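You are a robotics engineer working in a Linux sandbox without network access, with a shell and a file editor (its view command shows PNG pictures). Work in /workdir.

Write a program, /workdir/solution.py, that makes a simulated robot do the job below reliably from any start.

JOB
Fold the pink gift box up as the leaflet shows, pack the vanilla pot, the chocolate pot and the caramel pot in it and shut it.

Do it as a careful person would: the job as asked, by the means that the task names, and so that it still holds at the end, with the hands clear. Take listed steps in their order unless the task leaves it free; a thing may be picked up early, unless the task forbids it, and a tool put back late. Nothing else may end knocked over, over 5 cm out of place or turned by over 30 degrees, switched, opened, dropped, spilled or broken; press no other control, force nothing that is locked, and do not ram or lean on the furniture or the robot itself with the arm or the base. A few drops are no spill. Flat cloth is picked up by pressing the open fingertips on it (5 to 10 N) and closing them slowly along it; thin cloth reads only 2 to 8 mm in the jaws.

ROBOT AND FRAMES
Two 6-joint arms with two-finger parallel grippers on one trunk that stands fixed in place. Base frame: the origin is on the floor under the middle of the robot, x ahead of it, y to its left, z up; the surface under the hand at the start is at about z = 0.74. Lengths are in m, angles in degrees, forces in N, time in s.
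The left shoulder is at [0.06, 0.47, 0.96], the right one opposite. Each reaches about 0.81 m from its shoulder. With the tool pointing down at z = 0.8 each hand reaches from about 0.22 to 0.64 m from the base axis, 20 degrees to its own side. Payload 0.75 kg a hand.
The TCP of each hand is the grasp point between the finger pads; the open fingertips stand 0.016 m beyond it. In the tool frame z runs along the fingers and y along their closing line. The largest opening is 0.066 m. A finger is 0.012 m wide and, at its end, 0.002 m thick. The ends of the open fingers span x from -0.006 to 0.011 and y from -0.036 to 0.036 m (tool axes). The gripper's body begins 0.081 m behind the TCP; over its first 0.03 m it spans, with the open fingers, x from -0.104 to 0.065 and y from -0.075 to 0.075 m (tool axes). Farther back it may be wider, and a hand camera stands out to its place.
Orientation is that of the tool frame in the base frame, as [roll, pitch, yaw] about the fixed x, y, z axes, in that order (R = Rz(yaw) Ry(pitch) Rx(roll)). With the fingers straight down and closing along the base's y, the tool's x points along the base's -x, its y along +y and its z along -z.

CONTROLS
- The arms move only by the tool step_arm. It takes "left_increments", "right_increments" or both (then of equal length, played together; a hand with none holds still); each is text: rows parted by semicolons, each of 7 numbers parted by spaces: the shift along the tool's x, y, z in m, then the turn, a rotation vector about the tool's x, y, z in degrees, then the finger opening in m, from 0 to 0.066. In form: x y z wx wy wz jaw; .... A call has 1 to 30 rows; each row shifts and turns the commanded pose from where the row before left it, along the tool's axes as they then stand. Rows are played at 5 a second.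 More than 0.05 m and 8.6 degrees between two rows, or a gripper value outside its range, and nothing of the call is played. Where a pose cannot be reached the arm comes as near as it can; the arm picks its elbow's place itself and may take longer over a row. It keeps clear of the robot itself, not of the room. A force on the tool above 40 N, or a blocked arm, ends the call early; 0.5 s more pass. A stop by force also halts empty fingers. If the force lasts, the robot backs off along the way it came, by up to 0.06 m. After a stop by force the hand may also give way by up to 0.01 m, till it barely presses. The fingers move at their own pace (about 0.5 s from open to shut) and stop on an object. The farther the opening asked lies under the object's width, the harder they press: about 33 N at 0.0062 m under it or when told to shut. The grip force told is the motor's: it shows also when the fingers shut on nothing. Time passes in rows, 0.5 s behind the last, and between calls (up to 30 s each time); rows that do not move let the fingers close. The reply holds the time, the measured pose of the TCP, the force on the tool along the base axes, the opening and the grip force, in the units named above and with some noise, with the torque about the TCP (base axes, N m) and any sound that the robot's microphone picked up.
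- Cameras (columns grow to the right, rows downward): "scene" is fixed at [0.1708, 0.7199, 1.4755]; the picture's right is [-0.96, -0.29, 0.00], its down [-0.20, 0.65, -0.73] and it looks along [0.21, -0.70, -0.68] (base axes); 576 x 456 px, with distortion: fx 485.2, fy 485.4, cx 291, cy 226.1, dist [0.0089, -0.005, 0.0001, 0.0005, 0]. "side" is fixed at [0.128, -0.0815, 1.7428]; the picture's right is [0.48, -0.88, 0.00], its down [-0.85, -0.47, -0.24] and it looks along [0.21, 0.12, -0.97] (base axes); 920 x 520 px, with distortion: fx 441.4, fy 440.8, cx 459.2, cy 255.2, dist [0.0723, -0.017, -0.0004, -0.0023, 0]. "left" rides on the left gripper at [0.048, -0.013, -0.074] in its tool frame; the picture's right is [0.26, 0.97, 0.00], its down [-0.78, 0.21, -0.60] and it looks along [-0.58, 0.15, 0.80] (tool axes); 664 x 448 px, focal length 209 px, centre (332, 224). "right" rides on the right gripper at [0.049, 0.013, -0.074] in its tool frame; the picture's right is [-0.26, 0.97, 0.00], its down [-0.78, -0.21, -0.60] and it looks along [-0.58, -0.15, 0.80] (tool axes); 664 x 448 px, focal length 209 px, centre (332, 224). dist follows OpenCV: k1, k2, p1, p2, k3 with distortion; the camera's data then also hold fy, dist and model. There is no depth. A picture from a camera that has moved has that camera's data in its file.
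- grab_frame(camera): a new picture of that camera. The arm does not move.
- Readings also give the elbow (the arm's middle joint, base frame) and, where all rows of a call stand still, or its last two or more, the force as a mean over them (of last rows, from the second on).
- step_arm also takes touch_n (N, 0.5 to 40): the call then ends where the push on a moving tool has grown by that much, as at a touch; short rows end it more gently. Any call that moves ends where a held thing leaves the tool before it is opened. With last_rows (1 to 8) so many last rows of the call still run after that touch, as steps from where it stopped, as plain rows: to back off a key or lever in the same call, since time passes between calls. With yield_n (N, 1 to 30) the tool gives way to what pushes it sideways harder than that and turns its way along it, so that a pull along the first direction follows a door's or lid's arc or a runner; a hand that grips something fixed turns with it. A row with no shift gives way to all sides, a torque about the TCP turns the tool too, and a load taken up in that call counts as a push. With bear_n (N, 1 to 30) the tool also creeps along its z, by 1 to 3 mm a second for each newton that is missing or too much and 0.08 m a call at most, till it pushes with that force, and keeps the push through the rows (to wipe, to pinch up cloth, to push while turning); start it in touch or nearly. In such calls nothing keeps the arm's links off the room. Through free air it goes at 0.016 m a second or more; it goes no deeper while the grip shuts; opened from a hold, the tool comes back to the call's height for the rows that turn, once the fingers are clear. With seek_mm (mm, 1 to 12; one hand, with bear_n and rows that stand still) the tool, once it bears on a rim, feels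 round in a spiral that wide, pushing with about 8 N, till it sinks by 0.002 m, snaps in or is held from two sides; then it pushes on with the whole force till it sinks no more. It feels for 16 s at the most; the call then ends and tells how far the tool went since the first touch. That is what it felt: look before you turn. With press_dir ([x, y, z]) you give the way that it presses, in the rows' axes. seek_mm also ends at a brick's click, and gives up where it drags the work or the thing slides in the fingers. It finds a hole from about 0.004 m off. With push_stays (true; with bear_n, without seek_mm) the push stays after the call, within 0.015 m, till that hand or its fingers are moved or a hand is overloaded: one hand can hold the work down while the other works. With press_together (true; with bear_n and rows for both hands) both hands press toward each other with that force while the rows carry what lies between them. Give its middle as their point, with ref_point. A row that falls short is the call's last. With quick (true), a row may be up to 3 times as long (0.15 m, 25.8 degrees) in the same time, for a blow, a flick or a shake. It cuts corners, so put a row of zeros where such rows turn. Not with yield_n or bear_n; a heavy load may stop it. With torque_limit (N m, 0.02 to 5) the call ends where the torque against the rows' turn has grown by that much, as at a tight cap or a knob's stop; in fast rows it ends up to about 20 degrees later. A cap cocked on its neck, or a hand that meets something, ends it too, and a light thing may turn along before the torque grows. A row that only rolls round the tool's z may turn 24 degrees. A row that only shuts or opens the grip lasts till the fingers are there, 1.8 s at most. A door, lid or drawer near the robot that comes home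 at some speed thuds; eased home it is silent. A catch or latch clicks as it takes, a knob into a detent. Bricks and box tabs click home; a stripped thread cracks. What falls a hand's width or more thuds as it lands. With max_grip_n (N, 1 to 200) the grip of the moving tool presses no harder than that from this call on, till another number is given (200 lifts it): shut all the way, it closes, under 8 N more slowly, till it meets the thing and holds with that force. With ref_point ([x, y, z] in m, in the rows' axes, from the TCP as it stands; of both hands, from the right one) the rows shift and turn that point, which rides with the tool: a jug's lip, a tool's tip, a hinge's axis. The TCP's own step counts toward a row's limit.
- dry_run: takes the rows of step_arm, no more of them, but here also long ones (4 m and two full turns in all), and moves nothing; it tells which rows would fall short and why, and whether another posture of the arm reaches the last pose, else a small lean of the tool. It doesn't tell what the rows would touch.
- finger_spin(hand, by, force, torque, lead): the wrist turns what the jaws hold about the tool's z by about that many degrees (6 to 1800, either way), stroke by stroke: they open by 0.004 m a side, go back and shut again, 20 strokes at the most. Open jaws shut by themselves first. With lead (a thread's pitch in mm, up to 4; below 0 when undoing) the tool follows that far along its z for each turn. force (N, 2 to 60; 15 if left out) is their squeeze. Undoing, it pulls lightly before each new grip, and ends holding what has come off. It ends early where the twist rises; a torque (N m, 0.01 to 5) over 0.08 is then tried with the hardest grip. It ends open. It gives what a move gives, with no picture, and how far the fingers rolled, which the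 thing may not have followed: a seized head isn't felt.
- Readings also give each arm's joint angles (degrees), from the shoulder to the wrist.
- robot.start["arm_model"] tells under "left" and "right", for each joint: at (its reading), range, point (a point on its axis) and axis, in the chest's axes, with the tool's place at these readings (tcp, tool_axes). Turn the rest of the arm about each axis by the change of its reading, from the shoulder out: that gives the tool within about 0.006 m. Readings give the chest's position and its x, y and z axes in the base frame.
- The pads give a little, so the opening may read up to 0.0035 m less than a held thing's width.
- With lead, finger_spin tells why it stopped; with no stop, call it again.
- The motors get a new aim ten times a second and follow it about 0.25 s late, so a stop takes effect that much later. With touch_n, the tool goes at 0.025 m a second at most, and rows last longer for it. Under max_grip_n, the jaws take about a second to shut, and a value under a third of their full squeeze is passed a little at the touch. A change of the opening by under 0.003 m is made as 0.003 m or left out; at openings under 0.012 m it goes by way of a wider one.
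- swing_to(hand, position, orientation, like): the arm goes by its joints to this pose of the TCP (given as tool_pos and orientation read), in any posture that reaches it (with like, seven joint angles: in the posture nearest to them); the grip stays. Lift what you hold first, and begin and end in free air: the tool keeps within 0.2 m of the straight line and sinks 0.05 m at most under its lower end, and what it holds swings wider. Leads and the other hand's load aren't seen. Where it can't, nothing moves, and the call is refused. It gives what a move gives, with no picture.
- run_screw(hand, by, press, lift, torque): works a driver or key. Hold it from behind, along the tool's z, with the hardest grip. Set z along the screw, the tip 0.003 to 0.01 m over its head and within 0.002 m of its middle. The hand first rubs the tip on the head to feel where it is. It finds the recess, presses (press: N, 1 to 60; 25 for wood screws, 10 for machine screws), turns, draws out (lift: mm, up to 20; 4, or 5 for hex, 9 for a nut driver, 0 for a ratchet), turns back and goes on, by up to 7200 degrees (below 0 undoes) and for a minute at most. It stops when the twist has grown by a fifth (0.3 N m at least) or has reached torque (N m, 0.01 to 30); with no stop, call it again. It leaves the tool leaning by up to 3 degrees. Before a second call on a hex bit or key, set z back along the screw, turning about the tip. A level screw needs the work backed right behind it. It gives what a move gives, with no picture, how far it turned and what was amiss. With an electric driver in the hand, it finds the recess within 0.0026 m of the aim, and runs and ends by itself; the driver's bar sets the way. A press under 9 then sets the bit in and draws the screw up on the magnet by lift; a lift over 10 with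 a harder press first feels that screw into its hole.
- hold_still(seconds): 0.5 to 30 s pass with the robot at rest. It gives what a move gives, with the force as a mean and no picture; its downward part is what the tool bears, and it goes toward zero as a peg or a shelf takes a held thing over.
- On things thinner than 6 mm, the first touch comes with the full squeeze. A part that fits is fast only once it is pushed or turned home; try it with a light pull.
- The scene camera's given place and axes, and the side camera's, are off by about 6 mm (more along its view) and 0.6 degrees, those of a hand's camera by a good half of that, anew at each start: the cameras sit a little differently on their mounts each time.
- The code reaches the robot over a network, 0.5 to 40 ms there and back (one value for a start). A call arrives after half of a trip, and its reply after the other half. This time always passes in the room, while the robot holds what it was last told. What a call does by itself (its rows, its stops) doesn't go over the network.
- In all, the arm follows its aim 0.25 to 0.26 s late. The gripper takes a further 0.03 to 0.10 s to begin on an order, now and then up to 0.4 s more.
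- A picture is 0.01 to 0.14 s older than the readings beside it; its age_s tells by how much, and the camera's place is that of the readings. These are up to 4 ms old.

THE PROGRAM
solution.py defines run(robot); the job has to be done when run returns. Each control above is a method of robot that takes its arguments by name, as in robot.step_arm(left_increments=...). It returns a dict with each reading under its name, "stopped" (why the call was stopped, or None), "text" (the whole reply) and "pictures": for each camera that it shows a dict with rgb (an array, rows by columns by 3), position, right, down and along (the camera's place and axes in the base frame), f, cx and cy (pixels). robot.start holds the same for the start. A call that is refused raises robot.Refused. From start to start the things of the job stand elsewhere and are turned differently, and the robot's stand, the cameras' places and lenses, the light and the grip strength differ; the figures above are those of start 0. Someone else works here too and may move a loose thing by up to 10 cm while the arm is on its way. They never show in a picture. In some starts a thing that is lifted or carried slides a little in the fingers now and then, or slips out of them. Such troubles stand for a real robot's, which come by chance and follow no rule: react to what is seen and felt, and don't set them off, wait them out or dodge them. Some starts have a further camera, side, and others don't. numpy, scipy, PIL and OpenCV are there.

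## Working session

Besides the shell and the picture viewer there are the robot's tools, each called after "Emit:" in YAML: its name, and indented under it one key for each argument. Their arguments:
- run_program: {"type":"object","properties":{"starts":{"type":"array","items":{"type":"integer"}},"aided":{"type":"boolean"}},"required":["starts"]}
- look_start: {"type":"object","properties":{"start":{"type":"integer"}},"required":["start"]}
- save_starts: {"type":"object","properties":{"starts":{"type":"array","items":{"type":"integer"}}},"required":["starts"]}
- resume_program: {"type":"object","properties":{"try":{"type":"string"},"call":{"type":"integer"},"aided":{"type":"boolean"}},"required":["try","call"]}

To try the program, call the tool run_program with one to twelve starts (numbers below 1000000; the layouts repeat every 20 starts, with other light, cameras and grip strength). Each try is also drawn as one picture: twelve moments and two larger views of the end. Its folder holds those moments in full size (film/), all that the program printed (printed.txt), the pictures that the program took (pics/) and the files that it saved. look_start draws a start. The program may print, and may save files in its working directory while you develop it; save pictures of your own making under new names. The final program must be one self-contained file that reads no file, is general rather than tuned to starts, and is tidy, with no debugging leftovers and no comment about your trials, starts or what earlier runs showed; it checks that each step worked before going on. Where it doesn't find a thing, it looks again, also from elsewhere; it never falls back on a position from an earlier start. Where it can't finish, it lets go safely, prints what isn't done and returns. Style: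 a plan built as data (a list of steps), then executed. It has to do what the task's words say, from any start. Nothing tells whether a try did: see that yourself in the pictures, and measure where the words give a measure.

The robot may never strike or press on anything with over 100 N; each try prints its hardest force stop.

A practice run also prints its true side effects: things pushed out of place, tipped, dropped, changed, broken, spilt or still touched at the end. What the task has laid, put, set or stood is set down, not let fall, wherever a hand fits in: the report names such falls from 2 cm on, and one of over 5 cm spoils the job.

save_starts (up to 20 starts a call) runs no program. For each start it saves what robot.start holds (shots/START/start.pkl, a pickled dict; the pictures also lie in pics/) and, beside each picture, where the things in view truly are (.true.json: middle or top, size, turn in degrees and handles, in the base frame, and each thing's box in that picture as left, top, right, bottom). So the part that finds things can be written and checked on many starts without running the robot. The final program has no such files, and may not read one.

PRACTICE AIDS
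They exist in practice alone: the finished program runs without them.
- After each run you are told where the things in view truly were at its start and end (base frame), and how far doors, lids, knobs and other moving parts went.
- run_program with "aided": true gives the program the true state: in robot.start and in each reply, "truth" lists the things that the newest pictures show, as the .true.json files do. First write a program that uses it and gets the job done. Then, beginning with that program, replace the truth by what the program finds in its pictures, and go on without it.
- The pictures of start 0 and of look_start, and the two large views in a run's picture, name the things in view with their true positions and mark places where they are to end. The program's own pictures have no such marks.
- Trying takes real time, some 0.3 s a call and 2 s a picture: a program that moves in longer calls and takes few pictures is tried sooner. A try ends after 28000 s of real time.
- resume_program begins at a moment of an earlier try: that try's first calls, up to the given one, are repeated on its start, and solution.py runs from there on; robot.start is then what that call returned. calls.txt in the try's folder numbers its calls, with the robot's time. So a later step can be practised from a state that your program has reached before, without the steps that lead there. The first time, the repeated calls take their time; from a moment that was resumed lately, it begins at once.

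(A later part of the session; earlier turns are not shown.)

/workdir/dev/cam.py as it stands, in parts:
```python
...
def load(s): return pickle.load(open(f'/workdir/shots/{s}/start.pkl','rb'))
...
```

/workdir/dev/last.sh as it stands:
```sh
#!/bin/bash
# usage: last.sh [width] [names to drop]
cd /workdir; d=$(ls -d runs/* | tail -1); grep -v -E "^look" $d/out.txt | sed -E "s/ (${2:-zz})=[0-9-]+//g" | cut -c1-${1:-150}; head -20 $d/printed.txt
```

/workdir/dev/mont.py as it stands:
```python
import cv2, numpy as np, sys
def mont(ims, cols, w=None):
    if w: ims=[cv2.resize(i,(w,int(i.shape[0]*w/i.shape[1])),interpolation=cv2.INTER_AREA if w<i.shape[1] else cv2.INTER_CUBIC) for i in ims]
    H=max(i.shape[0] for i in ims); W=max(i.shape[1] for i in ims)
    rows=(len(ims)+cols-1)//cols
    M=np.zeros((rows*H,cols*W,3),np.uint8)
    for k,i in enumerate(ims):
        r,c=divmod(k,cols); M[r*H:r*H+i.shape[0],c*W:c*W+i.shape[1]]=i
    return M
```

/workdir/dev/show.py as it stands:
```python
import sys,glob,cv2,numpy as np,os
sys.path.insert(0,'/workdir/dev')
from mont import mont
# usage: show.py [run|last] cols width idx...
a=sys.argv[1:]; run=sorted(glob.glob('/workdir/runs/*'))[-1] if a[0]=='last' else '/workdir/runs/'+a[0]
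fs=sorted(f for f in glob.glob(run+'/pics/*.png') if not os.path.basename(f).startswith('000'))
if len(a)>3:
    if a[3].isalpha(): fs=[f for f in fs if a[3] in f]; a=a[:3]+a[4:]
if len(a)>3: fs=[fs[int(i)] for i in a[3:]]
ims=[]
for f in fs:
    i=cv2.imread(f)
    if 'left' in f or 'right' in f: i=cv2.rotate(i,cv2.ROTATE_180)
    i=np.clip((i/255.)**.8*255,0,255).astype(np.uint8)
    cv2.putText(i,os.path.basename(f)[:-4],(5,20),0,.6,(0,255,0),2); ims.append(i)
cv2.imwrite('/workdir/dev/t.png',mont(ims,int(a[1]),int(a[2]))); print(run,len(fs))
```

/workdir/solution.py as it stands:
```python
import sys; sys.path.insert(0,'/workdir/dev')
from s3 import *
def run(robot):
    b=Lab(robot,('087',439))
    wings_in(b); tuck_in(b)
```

```bash
/workdir/dev/last.sh 150 'ri|ro|rt|li|lo|lt|lbe|lfe|rbe|rfe|B'
```

```text
441 l -148,150,151 e -0.2,-1.1,1.2 F -3,-8,1 j42.2/0 | 342,61,741 -89 t0 lw=67 L=-33 rw=67 T=64
442 l -98,150,101 e 1.6,-2.2,1.3 F -3,-7,2 j42.2/0 | 342,61,741 -89 t0 lw=67 L=-33 rw=67 T=64
MARK 442 
443 l -98,100,101 e -2.3,0.7,-0.0 F 3,8,-2 j42.2/0 | 342,61,741 -89 t0 F=90 lw=67 L=-33 rw=67 T=64
444 l -98,39,107 e -3.2,2.5,-0.4 F 3,8,-2 j42.2/1 | 341,61,741 -89 t0 F=90 lw=67 L=-2 rw=66 T=64
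445 r 161,29,162 e -0.0,0.8,0.3 F 4,-6,-0 j66.0/0 | 341,61,741 -89 t0 lw=67 L=-2 rw=66 T=64
MARK 446 
447 r 122,19,122 e -1.1,-1.1,0.9 F 4,-4,1 j0.0/22 | 341,61,741 -88 t0 lw=67 L=-2 rw=66
448 l -90,26,113 e -2.3,0.8,-0.5 F 3,7,-3 j42.2/1 | 340,61,741 -88 t0 lw=95 rw=94
448 r 95,8,119 e 1.8,2.3,0.9 F 4,-5,2 j0.0/21 | 340,61,741 -88 t0 lw=95 rw=94
449 l -90,14,111 e -0.5,2.0,0.8 F 4,8,-3 j42.2/1 | 339,61,741 -88 t0 lw=97 rw=96
449 r 95,-4,109 e 0.6,-0.7,-2.3 F -4,7,-3 j0.0/22 | 339,61,741 -88 t0 lw=97 rw=96
450 l -90,-1,104 e 0.3,0.8,1.2 F 3,7,-2 j42.2/1 | 339,61,741 -87 t0 lw=98 rw=98
450 r 95,-16,93 e -0.5,-0.5,0.1 F -0,1,2 j0.0/22 | 339,61,741 -87 t0 lw=98 rw=98
451 l -94,-9,91 e 1.4,-1.6,0.1 F -0,0,4 j42.5/2 | 339,61,741 -87 t0 lw=88 rw=88
451 r 103,-23,75 e 0.4,1.0,-0.5 F -1,1,2 j0.0/23 | 339,61,741 -87 t0 lw=88 rw=88
MARK 451 
452 r 143,-20,147 e -0.7,0.7,2.4 F -1,-1,-5 j0.0/22 | 339,61,741 -87 t0 lw=88 L=43 rw=88 T=64
339,61,741 -87 t0 F=90 lw=88 L=43 rw=88 T=64
MARK 453 
455 r 22,-10,162 e -1.7,-2.7,1.5 F 11,-9,-2 j66.0/0 | 339,61,741 -87 t0 F=90 lw=88 L=44 rw=88 T=64
457 r 22,-20,119 e -0.7,-1.0,3.0 F -13,10,-0 j66.0/0 | 339,61,741 -87 t0 F=90 lw=88 L=44 rw=88 T=64
458 r 22,-23,104 e 0.4,0.2,-0.9 F -2,2,5 j54.7/0 | 339,61,741 -87 t0 F=90 lw=88 L=47 rw=88 T=71
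459 l -174,4,176 e 1.2,0.6,-0.8 F 1,1,-4 j42.2/0 | 339,61,741 -87 t0 F=90 lw=88 L=48 rw=88 T=71
460 r 22,-22,101 e -1.7,-0.0,3.6 F -12,8,-0 j49.0/0 | 339,61,741 -87 t0 F=90 lw=88 L=46 rw=88 T=81
461 r 22,-18,98 e -2.0,-0.6,4.1 F -11,6,0 j42.5/0 | 339,61,741 -87 t0 F=90 lw=88 L=47 rw=88 T=98
462 r 22,-14,96 e -3.0,-2.1,4.9 F -10,6,2 j33.7/0 | 339,62,741 -87 t0 F=90 lw=88 L=47 rw=88 T=114
463 r 22,-24,72 e -4.1,-0.2,7.0 F -7,1,-0 j34.7/2 | 340,62,741 -87 t0 F=90 lw=88 L=63 rw=88 T=114
MARK 464 
465 r 21,-38,68 e -0.1,8.4,2.9 F -5,4,2 j66.0/0 | 340,62,741 -87 t0 F=89 lw=88 L=61 rw=88 T=104
467 r 21,-43,59 e 0.1,5.0,-0.8 F 6,-2,3 j66.0/0 | 339,62,741 -88 t0 F=89 lw=89 L=78 rw=89 T=99
MARK 467 
468 r 22,-36,95 e -0.2,-0.7,-2.7 F -2,1,3 j0.0/21 | 339,62,741 -88 t0 F=89 lw=89 L=78 rw=89 T=99
469 r 22,-36,60 e -0.9,0.4,0.2 F -2,1,4 j0.0/20 | 339,62,741 -88 t0 F=89 lw=89 L=87 rw=89 T=93
470 r 22,-36,57 e 0.2,-0.4,-3.6 F -2,0,4 j0.0/20 | 339,62,741 -88 t0 F=89 lw=89 L=91 rw=89 T=89
471 r 22,-36,56 e 0.4,-0.3,-2.8 F 6,-4,11 j0.0/20 | 339,62,741 -88 t0 F=89 lw=89 L=91 rw=89 T=88
472 r 22,-36,54 e 0.3,0.2,-0.9 F 6,-5,15 j0.0/20 | 339,62,741 -88 t0 F=89 lw=89 L=92 rw=89 T=88
473 r 22,-36,140 e -0.7,1.1,2.5 F -0,0,-4 j0.0/20 | 339,62,741 -88 t0 F=89 L=92 rw=89 T=88
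339,62,741 -88 t0 F=89 L=92 rw=89 T=88
```

View /workdir/runs/088_start6/film.png

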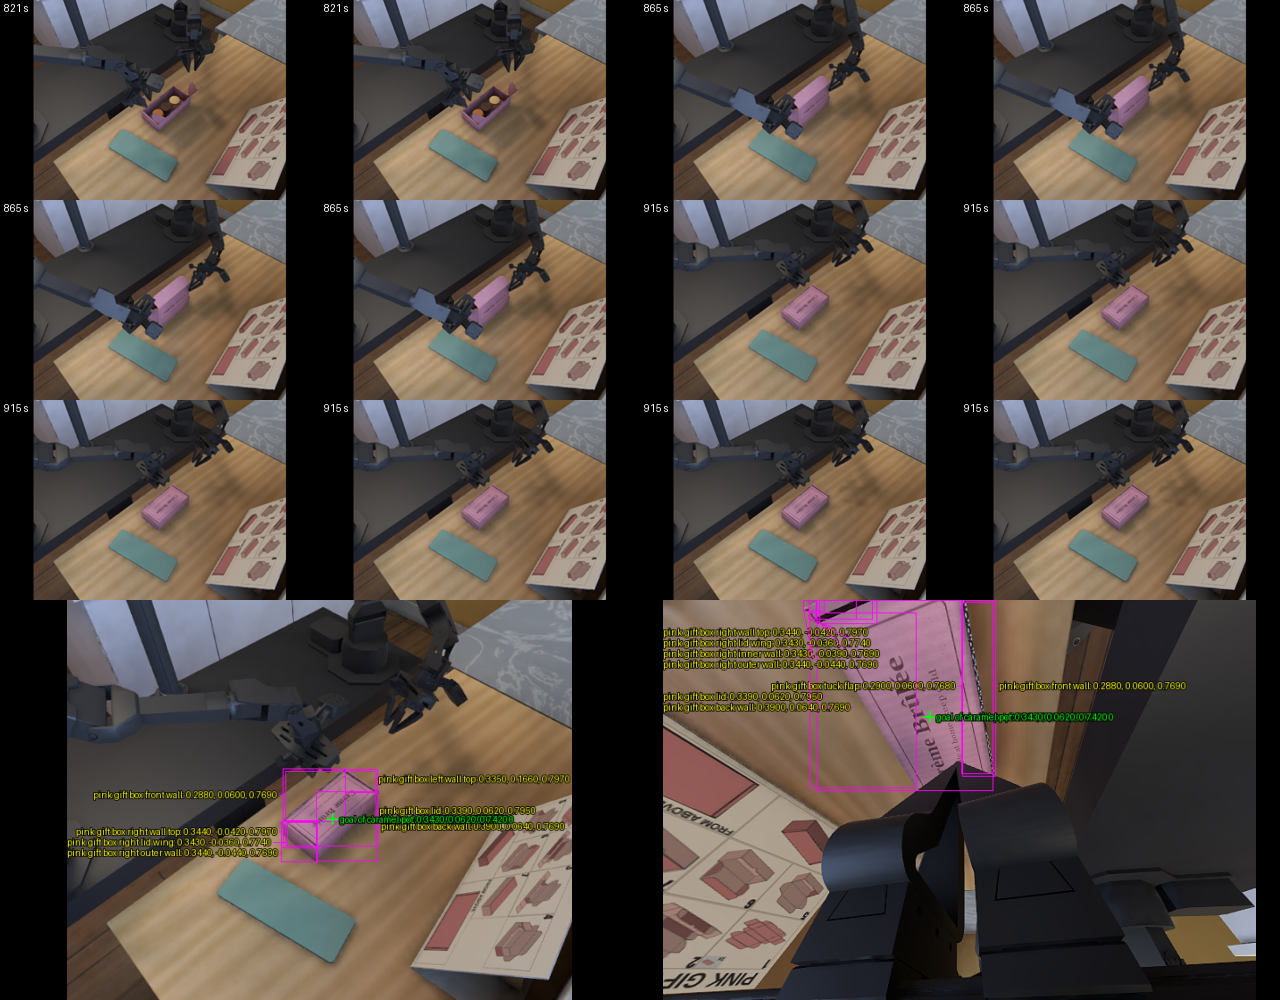

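```bash
cd /workdir/runs; for r in 084 081 079 076 072 051 050 049 048 047 046 045; do echo "--- $r"; tail -n +4 ${r}_*/solution.py | cut -c1-260; done; sed -n '/^def jaws/,/^def [a-su-z]/p' ../dev/sk.py | head -12
```

```text
--- 084
    b=Lab(robot,('081',332)); h=L; S=lambda *a,**k:pinch_spot(L,*a,**k)
    b.go(L,S((106,40),8,12),S((106,40),8,12,24),S((103.3,45),0,0,30),max_grip_n=200)
    C=lambda h,w,j,f=0:pinch_spot(h,(103.3,w),0,0,j,f)
    b.go(L,C(L,20,30),free=True); b.go(L,C(L,8,30),C(L,6,12),*[C(L,6,0)]*3)
    b.go(R_,C(R_,2,0))
    d=(b.tracker.x[1]-.06)/MM
    shift_box(b,(d,0),f=2)
    b.both({h:[C(h,6,0),C(h,6,30),C(h,6,30),C(h,120,30),C(h,125,66)] for h in HANDS}); b.look(*HANDS); b.mark()
    b.go(L,([-280,-20,200],A(0,0,0),66),far=True)
    for n,u,lean in (('vanilla',-48,28),('chocolate',6,18),('caramel',60,8)): pack(b,n+' pot',u,lean)
    b.mark()
--- 081
    b=Lab(robot,('079',322)); roll_crease(b,L)
--- 079
    b=Lab(robot,('076',301)); v_roll(b,L); slide(b,L); b.mark()
    S=lambda *a,**k:pinch_spot(L,*a,**k)
    w=(inv(b.tracker.desk())@b.tip(L))[2,3]/MM
    for a in (4,10,4,-2,-6): b.go(L,*[S((106.5,w-1),6.5,a,0,24)]*3,swing=2)
--- 076
    b=Lab(robot,('075',284)); h=R_
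    S=lambda d,w,j,f=0:pinch_spot(h,(104+d,w),0,0,j,f,v=10)
    b.go(h,S(-2,58,0),S(-2,100,0),S(-2,100,50)); b.look(h)
    clamp_end(b,R_); free_ear(b); b.mark()
    lift_end(b,L); b.mark()
    shut_end(b,L)
--- 072
    b=Lab(robot,('063',240)); h=R_
    S=lambda *a,**k:ear_pinch('back',*a,**k)
    b.go(L,S(93),S(90,10),S(90,24),S(90,24,80))
    stand_deep(b); b.mark()
    raise_outer(b,h,v=10)
    ridge_press(b,h,v=10)
    squeeze_roll(b,h,v=10)
--- 051
    b=Lab(robot,('050',187))
    b.go(R_,([200,-30,150],A(95,22,0),66),free=True,quiet=True)
    at,R=HOLD[L]; b.go(L,([*at,1.5],R,0),([*at,120],R,0))
    stand_wall(b,'front'); stand_wall(b,'back',True); b.mark()
    lift_end(b,R_); b.mark()
    close_end(b,R_); b.mark()
--- 050
    b=Lab(robot,('049',139))
    b.go(L,([-220,20,170],A(90,-30,0),66),free=True,quiet=True)
    hold(b,R_); b.mark()
    fold_ear(b,L,'back'); b.mark(); fold_ear(b,L,'front'); b.mark()
    unhold(b,R_); hold(b,L); b.mark()
    fold_ear(b,R_,'back'); b.mark(); fold_ear(b,R_,'front'); b.mark()
--- 049
    b=Lab(robot,('047',115))
    overfold_lid(b); b.mark()
--- 048
    b=Lab(robot,('047',115))
    overfold_back(b,hold=30); b.mark()
--- 047
    b=Lab(robot,('045',28)); Rh=A(-70,22,-10)
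    fold_front(b); b.mark(); out=b.out; b.out=open('more.txt','w')
    flat(b,L,(-146.8,169),(-1,0),0,28,6,18); b.mark()
    flat(b,L,(-221,22),(-1,0),0,42,6,16); b.mark()
    b.go(R_,([75,25,1.5],Rh,0),([75,25,30],Rh,0),([100,0,130],Rh,0),([330,0,200],A(0,15,0)),quiet=True)
    b.go(L,([0,0,160],A(0)),quiet=True)
    flat(b,L,(221,-22),(1,0),0,42,6,18); b.mark()
    raise_back(b); b.out=out; b.mark()
    overfold_back(b); b.mark()
--- 046
    b=Lab(robot,('045',28)); Rh=A(-70,22,-10)
    fold_front(b); b.mark(); out=b.out; b.out=open('more.txt','w')
    flat(b,L,(-146.8,169),(-1,0),0,28,6,18); b.mark()
    flat(b,L,(-221,22),(-1,0),0,42,6,16); b.mark()
    b.go(R_,([75,25,1.5],Rh,0),([75,25,30],Rh,0),([100,0,130],Rh,0),([330,0,200],A(0,15,0)),quiet=True)
    b.go(L,([0,0,160],A(0)),quiet=True)
    flat(b,L,(221,-22),(1,0),0,42,6,18); b.out=out; b.mark()
    raise_back(b); b.mark()
    overfold_back(b); b.mark()
--- 045
    b=Lab(robot,('044',13))
    Rh=A(-70,22,-10); press_on(b,R_,(75,25),Rh)
    flat(b,L,(-40,-106.8),(0,-1),90,38,12,20); b.mark()
    fold_front(b); b.mark()
    flat(b,L,(-146.8,169),(-1,0),0,28,5,16); b.mark()
    flat(b,L,(-221,22),(-1,0),0,42,6,16); b.mark()
    b.go(R_,([75,25,1.5],Rh,0),([75,25,30],Rh,0),([100,0,130],Rh,0),([330,0,200],A(0,15,0)),quiet=True)
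    b.go(L,([0,0,160],A(0)),quiet=True)
    flat(b,L,(221,-22),(1,0),0,42,6,18); b.mark()
def jaws(b,h,jaw,n=1,**kw):
    a=b.arms[h]; a.jaw=jaw*MM
    b.take(b.robot.step_arm(**{h+'_increments':'; '.join(["0 0 0 0 0 0 %.4f"%a.jaw]*n)},**kw))
def pry3(b,h,at,out,yaw,ell,th,P=6,grip=200,lean=2.5,lean2=0,W=66,gap=3.5,ws=(58,52,46)):
```

```bash
cd /workdir/runs; for r in 045 047 049 050 051; do echo "--- $r"; grep -v "^look" ${r}_*/out.txt | sed -E 's/ F [-0-9,]+//; s/ t0//' | cut -c1-135 | awk 'NR<=34'; done
```

```text
--- 045
16 r 75,25,1 e 1.6,1.3,-0.2 j0.0/22 | 346,175,741 -92 
23 press in -62.1,-1.5 out 2.8,-2.8 j64.9/0 | 346,176,741 -92 
24 pinch in -61.5,-1.3 out -0.3,-2.8 j61.2/11 | 345,176,741 -92 
25 roll 14 in -61.5,-1.1 out -3.2,13.9 j60.2/10 | 345,176,741 -92 F=17
26 roll 38 in -56.7,-0.1 out -14.2,34.4 j54.7/10 | 345,176,741 -92 F=42
28 off in -64.2,81.0 out 1.8,81.1 j66.0/0 | 346,176,741 -92 F=18
MARK 28 
34 l -45,-90,28 e -0.4,-4.1,-1.7 j0.0/15 | 349,176,741 -93 F=45
35 l -45,-70,41 e 0.5,0.3,0.6 j0.0/15 | 350,176,741 -94 F=74
36 l -45,-42,41 e -0.2,2.6,1.6 j0.0/15 | 350,176,741 -94 F=105
37 l -45,-24,29 e -0.7,0.9,-0.0 j0.0/15 | 350,177,741 -94 F=132
38 l -45,-14,15 e -0.4,-0.6,1.7 j0.0/15 | 350,176,741 -94 F=153 lfe=-32 rfe=-32
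40 l -45,-66,113 e 0.6,2.1,1.0 j0.0/15 | 350,176,741 -94 F=94 lfe=-32 rfe=-32
MARK 40 
47 press in -63.4,-2.6 out 2.5,-4.4 j66.0/0 | 350,177,741 -94 F=94 rfe=-32
48 pinch in -63.1,-2.9 out -0.5,-4.5 j62.6/6 | 350,177,741 -94 F=94 rfe=-32
49 roll 14 in -62.2,-2.5 out -19.3,7.9 j44.2/0 | 350,177,741 -94 F=94 rfe=-32
50 off in -63.2,81.6 out 2.8,81.6 j66.0/0 | 350,177,741 -94 F=94 rfe=-32
57 press in -61.7,-2.5 out 4.3,-3.9 j66.0/0 | 350,177,741 -94 F=94 rfe=-32
58 pinch in -61.3,-2.3 out -0.9,-3.8 j60.5/6 | 350,177,741 -94 F=94 rfe=-32
59 roll 14 in -61.2,-2.1 out -21.3,7.7 j41.1/0 | 350,177,741 -94 F=94 lw=1 rfe=-32
60 off in -61.4,80.5 out 4.2,80.5 j65.6/0 | 350,177,741 -94 F=94 lw=1 rfe=-32
67 press in -61.6,-2.0 out 3.6,-3.3 j65.3/0 | 350,177,741 -94 F=94 lw=1 rfe=-32
68 pinch in -61.6,-2.0 out -1.2,-3.4 j60.5/3 | 350,177,741 -94 F=93 lw=1 rfe=-32
69 roll 14 in -61.6,-2.1 out -3.9,12.5 j59.5/3 | 350,177,741 -94 F=93 lw=21 rfe=-32
70 roll 28 in -61.4,-2.1 out -10.7,25.1 j57.5/4 | 350,177,741 -94 F=93 lw=39 rfe=-32
72 off in -63.9,83.7 out 2.1,84.1 j66.0/0 | 350,177,741 -94 F=93 lw=18 rfe=-32
MARK 72 
79 press in -62.4,-1.3 out 3.6,-2.5 j66.0/0 | 350,177,741 -94 lfe=-32 lt=1 rfe=-32
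80 pinch in -62.5,-1.4 out -0.3,-2.8 j62.2/7 | 350,177,741 -94 lfe=-32 lt=1 rfe=-32
81 roll 14 in -62.4,-1.2 out -2.8,14.0 j61.5/5 | 350,177,741 -94 lfe=-32 li=10 lt=9 rfe=-32
82 roll 42 in -59.2,-0.2 out -18.7,37.5 j55.4/5 | 350,177,741 -94 lfe=-32 li=48 lt=2 rfe=-32
84 off in -62.4,79.7 out 3.6,80.2 j66.0/0 | 350,177,741 -94 F=93 li=24 rfe=-32
MARK 84 
--- 047
34 l 22,-71,12 e -0.3,1.3,1.3 j66.0/0 | 346,176,741 -92 F=18
35 l 22,-58,30 e -0.1,-2.9,-0.1 j66.0/0 | 346,176,741 -92 F=37
36 l 22,-38,42 e 1.5,0.6,3.5 j66.0/0 | 346,176,741 -92 F=68
37 l 22,-5,43 e 0.1,1.0,1.0 j66.0/0 | 346,176,741 -92 F=107
38 l 22,13,32 e -0.6,1.8,0.3 j66.0/0 | 346,176,741 -92 F=137
39 l 22,18,26 e -0.5,0.4,2.0 j66.0/0 | 346,176,741 -92 F=144 lfe=-10 rfe=-10
41 l 22,-27,115 e -1.0,1.8,0.4 j66.0/0 | 346,176,741 -92 F=86 lfe=-5 rfe=-5
MARK 41 
MARK 115 
122 l -134,66,22 e 0.7,-0.8,-0.7 j1.0/28 | 350,176,741 -91 B=53 F=86 lbe=-1 lfe=-4 li=24 lt=1 lw=20 ri=24
123 l -134,51,27 e -0.9,0.9,0.8 j1.0/28 | 353,176,743 -91 t1 B=88 F=86 lbe=-2 lfe=-4 li=24 lo=1 lt=1 lw=20 ri=24
124 l -134,40,24 e -1.3,-0.0,0.0 j1.0/28 | 351,177,744 -91 t2 B=114 F=86 lbe=-2 lfe=-4 li=24 lo=2 lt=1 lw=20 ri=24
125 l -134,34,20 e -1.2,-0.6,0.1 j1.0/28 | 349,177,747 -92 t3 B=131 F=86 lbe=-3 lfe=-4 li=18 lo=2 lw=20 ri=24
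MARK 125 
129 r 80,24,35 e -1.0,-4.2,-2.5 j0.0/22 | 344,179,742 -95 t1 B=131 lfe=-4 li=19 lw=20 rt=1
130 l -134,34,20 e -1.0,-0.5,-0.4 j34.0/0 | 337,181,741 -96 B=116 lbe=1 lfe=-4 li=19 lt=-1 lw=20 L=1 rw=2
131 r 80,14,25 e 0.4,-8.5,-9.9 j0.0/22 | 284,201,741 -113 B=80 lbe=2 lfe=-4 li=19 lt=-1 lw=20 L=2 rw=2
134 r 80,24,35 e 1.7,-6.9,-4.3 j0.0/22 | 270,212,743 -119 t2 B=109 lbe=1 lfe=-4 li=20 lt=-1 lw=16 rfe=27 ro=-1 rw=4
135 l -134,34,20 e -1.1,-1.6,-0.0 j1.0/28 | 275,210,745 -115 t4 B=126 lbe=1 lfe=-4 li=19 lt=-1 lw=16 ro=-1 rt=1 rw=1
136 r 280,5,175 e -1.7,0.2,1.2 j0.0/22 | 276,211,745 -115 t4 B=126 F=90 lbe=1 lfe=-4 li=19 lt=-1 lw=16 L=2 ri=24 rw=1
137 l -134,51,27 e -0.6,-0.5,-0.8 j1.0/28 | 284,207,747 -115 t5 B=84 F=86 lbe=2 lfe=-4 li=20 lo=1 lt=-1 lw=16 L=2 ri=24 rw=1
138 l -176,51,69 e -1.4,0.3,1.0 j29.9/0 | 281,208,741 -113 B=74 lbe=1 lfe=-4 li=20 lt=-1 lw=16 L=1 ri=24 rw=1
MARK 138 
--- 049
122 r 75,-8,1 e 0.2,0.3,-0.9 j0.0/22 | 348,177,741 -93 B=45 F=86 lw=20 L=1 rfe=-4 ri=24 rt=1
125 l -84,98,60 e -0.4,1.0,-0.1 j1.0/28 | 348,177,741 -93 B=50 F=86 lw=6 L=1 rfe=-4 ri=24 rt=1
126 l -84,77,71 e -0.3,3.5,0.6 j1.0/28 | 347,177,741 -92 B=69 F=86 lw=5 L=-12 rfe=-4 ri=24 rt=1
127 l -84,62,73 e -1.9,5.0,1.3 j1.0/28 | 345,178,741 -91 B=78 F=86 lw=4 L=-19 rfe=-4 ri=24 rt=1
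128 l -84,47,72 e -2.0,6.4,4.7 j1.0/28 | 345,178,741 -91 B=90 F=86 lw=4 L=-29 rfe=-4 ri=24 rt=1
129 l -84,33,66 e -1.4,8.2,8.7 j1.0/28 | 345,178,741 -91 B=103 F=86 lw=4 L=-41 rfe=-4 ri=24 rt=1
MARK 129 
131 l -84,32,66 e -0.9,3.2,6.6 j1.0/28 | 343,178,741 -92 B=109 F=86 lfe=-4 li=24 lt=1 lw=5 L=-49 ri=24
132 l -84,18,59 e -0.3,3.7,10.9 j1.0/28 | 343,179,741 -92 B=120 F=86 lfe=-4 li=24 lt=1 lw=5 L=-49 ri=24
133 l -84,8,53 e 0.5,2.3,6.5 j1.0/28 | 348,178,741 -93 B=140 F=86 lbe=-1 lfe=-4 li=24 lt=1 lw=6 L=-59 ri=24
134 l -84,4,48 e 0.6,3.2,7.8 j1.0/28 | 348,178,741 -93 B=144 F=86 lbe=-6 lfe=-4 li=24 lt=1 lw=6 L=-59 ri=24
137 l -84,31,68 e -1.5,1.2,1.1 j1.0/28 | 352,176,741 -94 B=123 F=86 lbe=-1 lfe=-4 li=24 lt=1 lw=6 L=-55 ri=24
138 l -84,64,72 e -1.9,2.9,1.5 j1.0/28 | 353,175,741 -93 B=92 F=86 lbe=-1 lfe=-4 li=24 lt=1 lw=7 L=-41 ri=24
139 l -161,104,122 e -1.9,0.9,-1.2 j29.9/0 | 352,175,741 -93 B=80 lbe=-1 lfe=-4 li=24 lt=1 lw=12 L=-34 rfe=-4 ri=24
MARK 139 
--- 050
143 r 75,-8,1 e -0.7,0.7,-0.7 j0.0/22 | 352,175,741 -93 B=80 F=86 li=24 lw=12 L=-34 rbe=-1 rfe=-4 ri=24 rt=1
MARK 143 
149 l -126,26,33 e -2.3,0.1,-0.0 j0.0/21 | 352,175,741 -93 F=86 lbe=55 lfe=-4 li=24 lt=1 lw=12 rbe=-1 rfe=-4 rt=1
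150 l -101,18,33 e -1.2,0.2,1.2 j0.0/22 | 352,175,741 -93 F=86 lbe=98 lfe=-4 li=24 lt=1 lw=12 rbe=-1 rfe=-4 rt=1
151 l -73,33,29 e 0.1,-2.9,-1.8 j0.0/22 | 352,175,741 -93 B=71 F=86 lbe=141 lfe=-4 lt=1 lw=12 rbe=-1 rfe=-4 rt=1
153 l -157,-1,87 e -3.1,0.6,0.6 j0.0/21 | 352,174,741 -93 B=71 F=86 lbe=84 lfe=-4 li=24 lt=1 rbe=-1 rfe=-4 rt=1
MARK 153 
159 l -126,-22,30 e -0.1,-0.2,-2.1 j0.0/22 | 352,174,741 -93 B=71 F=90 lbe=84 lfe=58 li=24 lt=1 rbe=-1 rfe=-4 rt=1
160 l -101,-15,30 e -0.9,-1.6,-0.7 j0.0/22 | 352,174,741 -93 B=71 F=84 lbe=84 lfe=99 li=24 lt=1 rbe=-1 rfe=-4 rt=1
161 l -73,-30,27 e -0.8,1.6,0.4 j0.0/22 | 352,174,741 -93 B=71 F=79 lbe=84 lfe=142 lt=1 rbe=-1 rfe=-4 ri=24 rt=1
163 l -142,-12,95 e 0.7,0.2,1.5 j0.0/22 | 352,174,741 -93 B=71 F=78 lbe=84 lfe=84 li=24 lt=1 rbe=-1 rfe=-4 rt=1
MARK 163 
167 l -55,-0,1 e -0.9,-0.8,-1.0 j0.0/23 | 352,174,741 -93 B=71 F=78 lbe=84 lfe=84 li=24 lt=1 lw=12 L=-34 rfe=-4
MARK 167 
173 r 126,31,37 e 0.4,3.3,2.0 j0.0/21 | 352,174,741 -93 B=82 F=78 lbe=84 lfe=84 rbe=51 rfe=-4 ri=24 rt=1
174 r 101,23,38 e 1.0,-0.0,-2.1 j0.0/22 | 352,174,741 -93 B=78 F=78 lbe=84 lfe=84 rbe=100 rfe=-4 ri=24 rt=1
175 r 73,37,32 e -0.8,-2.3,0.0 j0.0/22 | 352,174,741 -93 B=68 F=78 lbe=84 lfe=84 lt=1 rbe=146 rfe=-4 rt=1
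177 r 142,7,101 e -0.4,-2.3,0.4 j0.0/22 | 352,175,741 -93 B=68 F=78 lbe=84 lfe=84 lt=1 rbe=87 rfe=-4 ri=24 rt=1
MARK 177 
183 r 126,-27,34 e 1.4,2.4,-0.8 j0.0/23 | 352,175,741 -93 B=68 F=91 lbe=84 lfe=84 lt=1 rbe=87 rfe=53 ri=24 rt=1
184 r 101,-19,35 e 0.2,2.7,0.4 j0.0/22 | 352,175,741 -93 B=68 F=84 lbe=84 lfe=84 lt=1 rbe=87 rfe=99 ri=24 rt=1
185 r 73,-34,30 e 0.2,0.5,1.2 j0.0/22 | 352,175,741 -93 B=68 F=78 lbe=84 lfe=84 lt=1 rbe=87 rfe=148 ri=24 rt=1
187 r 142,-16,100 e -0.7,-1.0,-0.6 j0.0/22 | 352,175,741 -93 B=68 F=77 lbe=84 lfe=84 lt=1 rbe=87 rfe=88 ri=24 rt=1
MARK 187 
--- 051
189 l -55,0,120 e -0.1,1.1,-0.7 j0.0/22 | 352,175,741 -93 B=68 F=77 lbe=84 lfe=84 lt=1 lw=12 L=-33 rfe=88 ri=24 rt=1
195 l -103,-27,37 e -0.6,-0.6,-1.1 j1.0/28 | 352,174,741 -93 B=68 F=77 lbe=84 lfe=90 li=24 lt=1 lw=12 rfe=88 ri=24 rt=1
196 l -104,-17,28 e 0.1,-1.0,0.3 j1.0/28 | 353,173,741 -92 B=68 F=92 lbe=84 lfe=90 li=24 lt=1 lw=12 L=-33 rfe=88 ri=24
197 l -103,-19,91 e 0.4,1.1,1.9 j23.8/0 | 353,173,741 -92 B=68 F=86 lbe=84 lfe=84 li=24 lt=1 lw=12 L=-33 rfe=88 ri=24
202 l -103,32,40 e -0.8,-0.5,-0.8 j1.0/28 | 353,172,741 -92 B=68 F=86 lbe=91 lfe=84 li=24 lt=1 lw=12 L=-33 rfe=88 ri=24
203 l -104,17,28 e -0.8,-0.9,-0.2 j1.0/28 | 352,172,741 -92 B=92 F=86 lbe=90 lfe=84 li=24 lt=1 lw=12 L=-33 ri=24
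MARK 203 
208 r 170,-12,45 e 0.1,1.4,2.8 j29.9/0 | 352,172,741 -92 lbe=90 lfe=84 li=24 lt=1 lw=12 rbe=87 rfe=88 ri=42 ro=9 rt=8
209 r 184,-12,40 e -3.9,-0.4,3.3 j1.0/28 | 352,172,742 -92 lbe=90 lfe=84 li=24 lt=1 lw=12 rbe=87 rfe=88 ri=44 ro=9 rt=8
210 r 157,-12,82 e 1.0,-0.5,-0.8 j1.0/28 | 352,172,745 -92 t2 lbe=90 lfe=84 li=24 lo=2 lt=1 lw=12 rbe=88 rfe=88 ri=33 ro=37 rt=5
211 r 116,-12,100 e 2.2,1.0,0.4 j1.0/28 | 351,172,744 -92 t1 lbe=90 lfe=84 li=24 lo=2 lt=1 lw=12 rfe=88 ri=15 ro=75 rt=-1
213 r 163,-15,123 e 0.5,0.4,2.0 j40.1/0 | 351,172,741 -91 B=92 F=86 lbe=90 lfe=84 li=24 lo=2 lt=1 lw=12 ri=25 rt=1
MARK 213 
214 r 195,-12,72 e 0.5,1.5,-0.3 j0.0/22 | 351,172,741 -91 B=92 lbe=90 lfe=84 li=24 lo=2 lt=1 lw=12 rfe=88 ri=25 ro=41 rt=1
MISS 0.06451550875544987
220 r 102,-12,58 e 0.6,3.2,2.4 j54.1/0 | 351,172,741 -91 lbe=90 lfe=84 li=24 lo=2 lt=1 lw=12 rbe=89 rfe=88 ri=55 ro=81 rt=12
MISS 0.2716677920122552
221 r 93,-12,53 e 6.7,-1.3,5.6 j46.2/0 | 351,172,741 -91 lbe=90 lfe=84 li=24 lo=2 lt=1 lw=12 rbe=89 rfe=89 ri=55 ro=84 rt=11
MISS 0.33216198152834886
222 r 88,-12,48 e 13.9,5.0,-6.6 j41.1/0 | 346,184,741 -97 lbe=94 lfe=84 lo=1 lt=1 lw=12 rbe=91 rfe=92 ri=29 ro=90 rt=6
MARK 222 
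MISS 0.35614908042572074
223 r 88,-12,41 e 13.6,7.3,0.0 j37.4/0 | 350,190,741 -96 lbe=94 lfe=84 lo=1 lt=1 lw=12 rbe=94 rfe=94 ri=28 ro=91 rt=21
MISS 0.37191975650387704
224 r 91,-12,35 e 12.9,7.3,7.1 j33.7/0 | 352,192,741 -95 lbe=94 lfe=84 lo=1 lt=1 lw=12 rbe=94 rfe=94 ri=27 ro=91 rt=31
MISS 0.3697180912187184
225 r 94,-12,28 e 8.5,7.3,13.0 j27.2/0 | 353,193,741 -95 lbe=94 lfe=84 lo=1 lt=1 lw=12 rbe=94 rfe=94 ri=27 ro=91 rt=30
MISS 0.36789598476551383
226 r 96,-12,23 e 5.6,6.5,15.2 j22.1/0 | 354,193,741 -94 lbe=94 lfe=84 lo=1 lt=1 lw=12 rbe=94 rfe=94 ri=27 ro=91 rt=30
MISS 0.36624999182423895
227 r 100,-12,20 e 2.4,6.3,15.3 j14.6/0 | 355,192,741 -94 lbe=94 lfe=84 lo=1 lt=1 lw=12 rbe=94 rfe=93 ri=27 ro=91 rt=29
MARK 227 
STOP stopped in row 14 (right hand): the force on the tool passed its limit at 40 N (the readings are from after th
MISS 0.36682981975089196
```

```bash
cd /workdir; df -h . | tail -1; ls shots/0 shots/0/pics; python - <<'EOF'
import cv2,json,glob,numpy as np,sys
sys.path.insert(0,'dev')
rows=[]
for s in range(0,20):
    f=glob.glob(f'shots/{s}/pics/*scene.png')[0]; im=cv2.imread(f); t=json.load(open(f.replace('.png','.true.json')))
    t=t if isinstance(t,list) else t.get('things',t)
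    if s==0: print([ (x['name'],x.get('size')) for x in t if 'pot' in x['name']], t[0].keys())
    b=[x for x in t if x['name']=='chocolate pot']
    k=[k for k in b[0] if 'box' in k or 'pix' in k][0]; bb=b[0][k]; cx,cy=int((bb[0]+bb[2])/2),int((bb[1]+bb[3])/2)
    c=cv2.getRectSubPix(im,(128,80),(cx,cy)); rows.append(cv2.resize(c,None,fx=2,fy=2,interpolation=cv2.INTER_CUBIC))
cv2.imwrite('dev/t.png',np.vstack([np.hstack(rows[i:i+5]) for i in range(0,20,5)]))
EOF
python dev/show.py 084_start6 3 430 right 1 2 3 4 5 6; cp dev/t.png dev/t2.png;  python - <<'EOF'
import cv2,json,glob,numpy as np,sys
rows=[]
for s in range(0,20):
    f=glob.glob(f'/workdir/shots/{s}/pics/*scene.png')[0]; im=cv2.imread(f); t=json.load(open(f.replace('.png','.true.json')))
    t=t if isinstance(t,list) else t.get('things',t)
    b=[x for x in t if x['name']=='chocolate pot']
    k=[k for k in b[0] if 'box' in k or 'pix' in k][0]; bb=b[0][k]; cx,cy=int((bb[0]+bb[2])/2),int((bb[1]+bb[3])/2)
    c=cv2.getRectSubPix(im,(128,80),(cx,cy)); rows.append(cv2.resize(c,None,fx=2,fy=2,interpolation=cv2.INTER_CUBIC))
cv2.imwrite('/workdir/dev/t.png',np.vstack([np.hstack(rows[i:i+5]) for i in range(0,20,5)]))
EOF
```

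```text
/dev/vda        252G  2.4G   79G   3% /
shots/0:
pics
start.pkl

shots/0/pics:
000_left.json
000_left.png
000_left.true.json
000_right.json
000_right.png
000_right.true.json
000_scene.json
000_scene.png
000_scene.true.json
000_side.json
000_side.png
000_side.true.json
[('vanilla pot', [0.049, 0.049, 0.043]), ('chocolate pot', [0.049, 0.049, 0.043]), ('caramel pot', [0.049, 0.049, 0.043])] dict_keys(['name', 'centre', 'size', 'yaw', 'tilt', 'foot_top_z', 'box'])
/workdir/runs/084_start6 6Traceback (most recent call last):
  File "<stdin>", line 9, in <module>
IndexError: list index out of range
Traceback (most recent call last):
  File "<stdin>", line 7, in <module>
IndexError: list index out of range
```

View /workdir/dev/t.png

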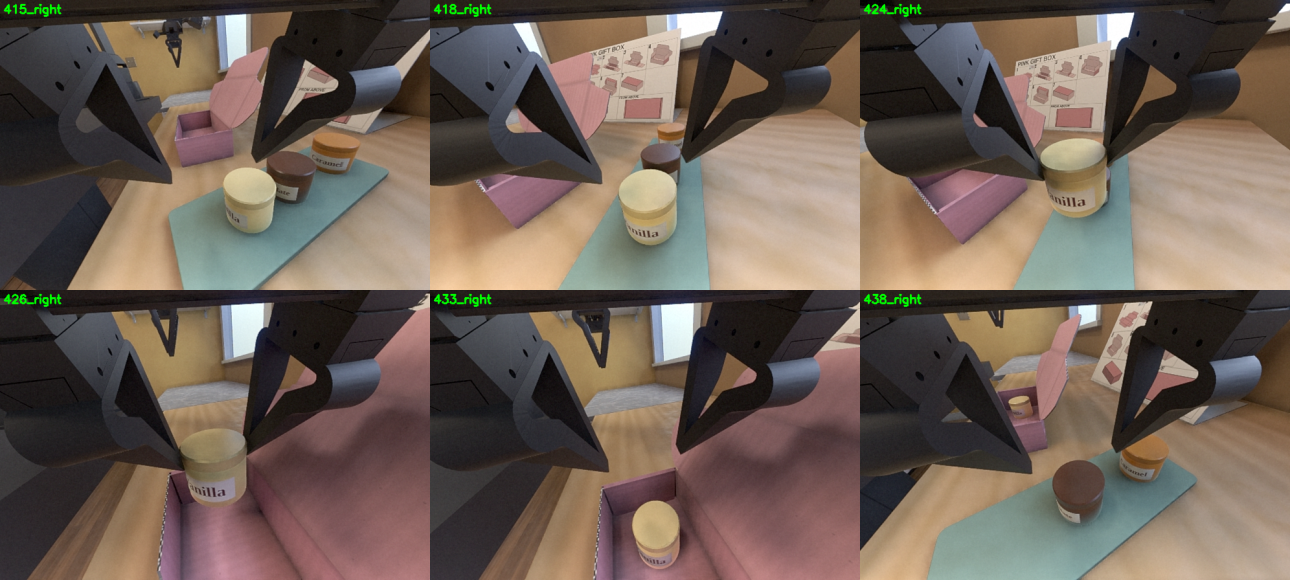

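View /workdir/dev/t2.png

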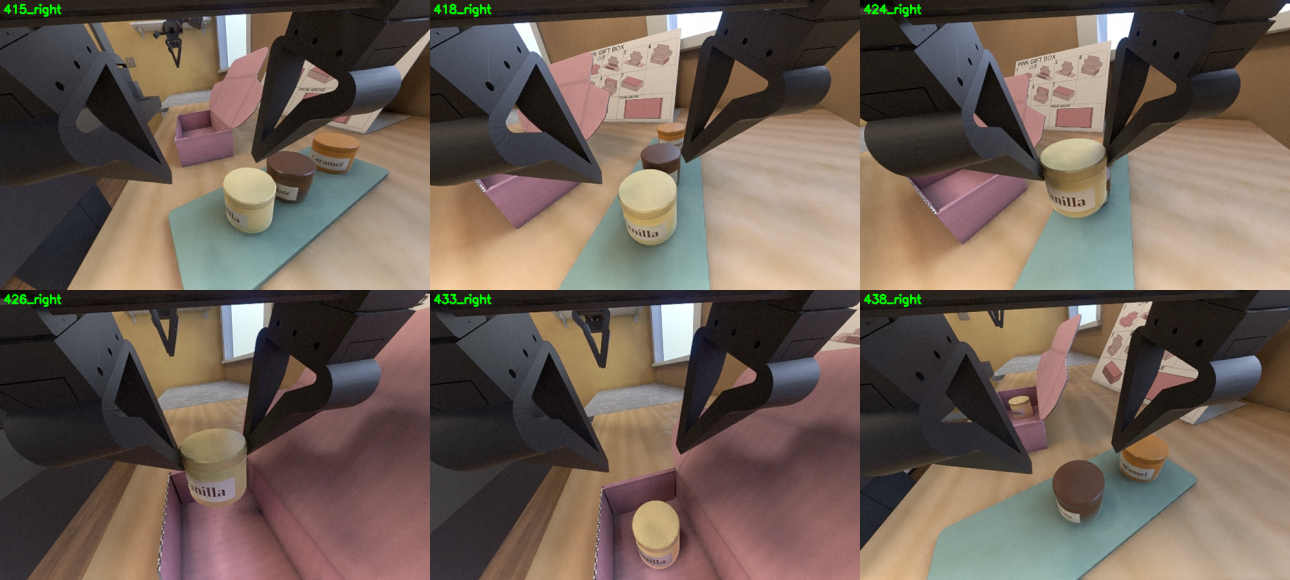

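```bash
cd /workdir; python - <<'EOF'
import cv2,json,glob,numpy as np,sys
rows=[]
for s in range(0,20):
    f=glob.glob(f'/workdir/shots/{s}/pics/*scene.png')[0]; im=cv2.imread(f); c=json.load(open(f.replace('.png','.json')))
    d=np.array([.40,.03,.76])-c['position']; z=d@c['along']; cx,cy=c['cx']+c['f']*(d@c['right'])/z,c['cy']+c['f']*(d@c['down'])/z
    c=cv2.getRectSubPix(im,(260,220),(cx,cy+10)); rows.append(c)
cv2.imwrite('/workdir/dev/t.png',np.vstack([np.hstack(rows[i:i+5]) for i in range(0,20,5)]))
EOF
```

```text
(no output)
```

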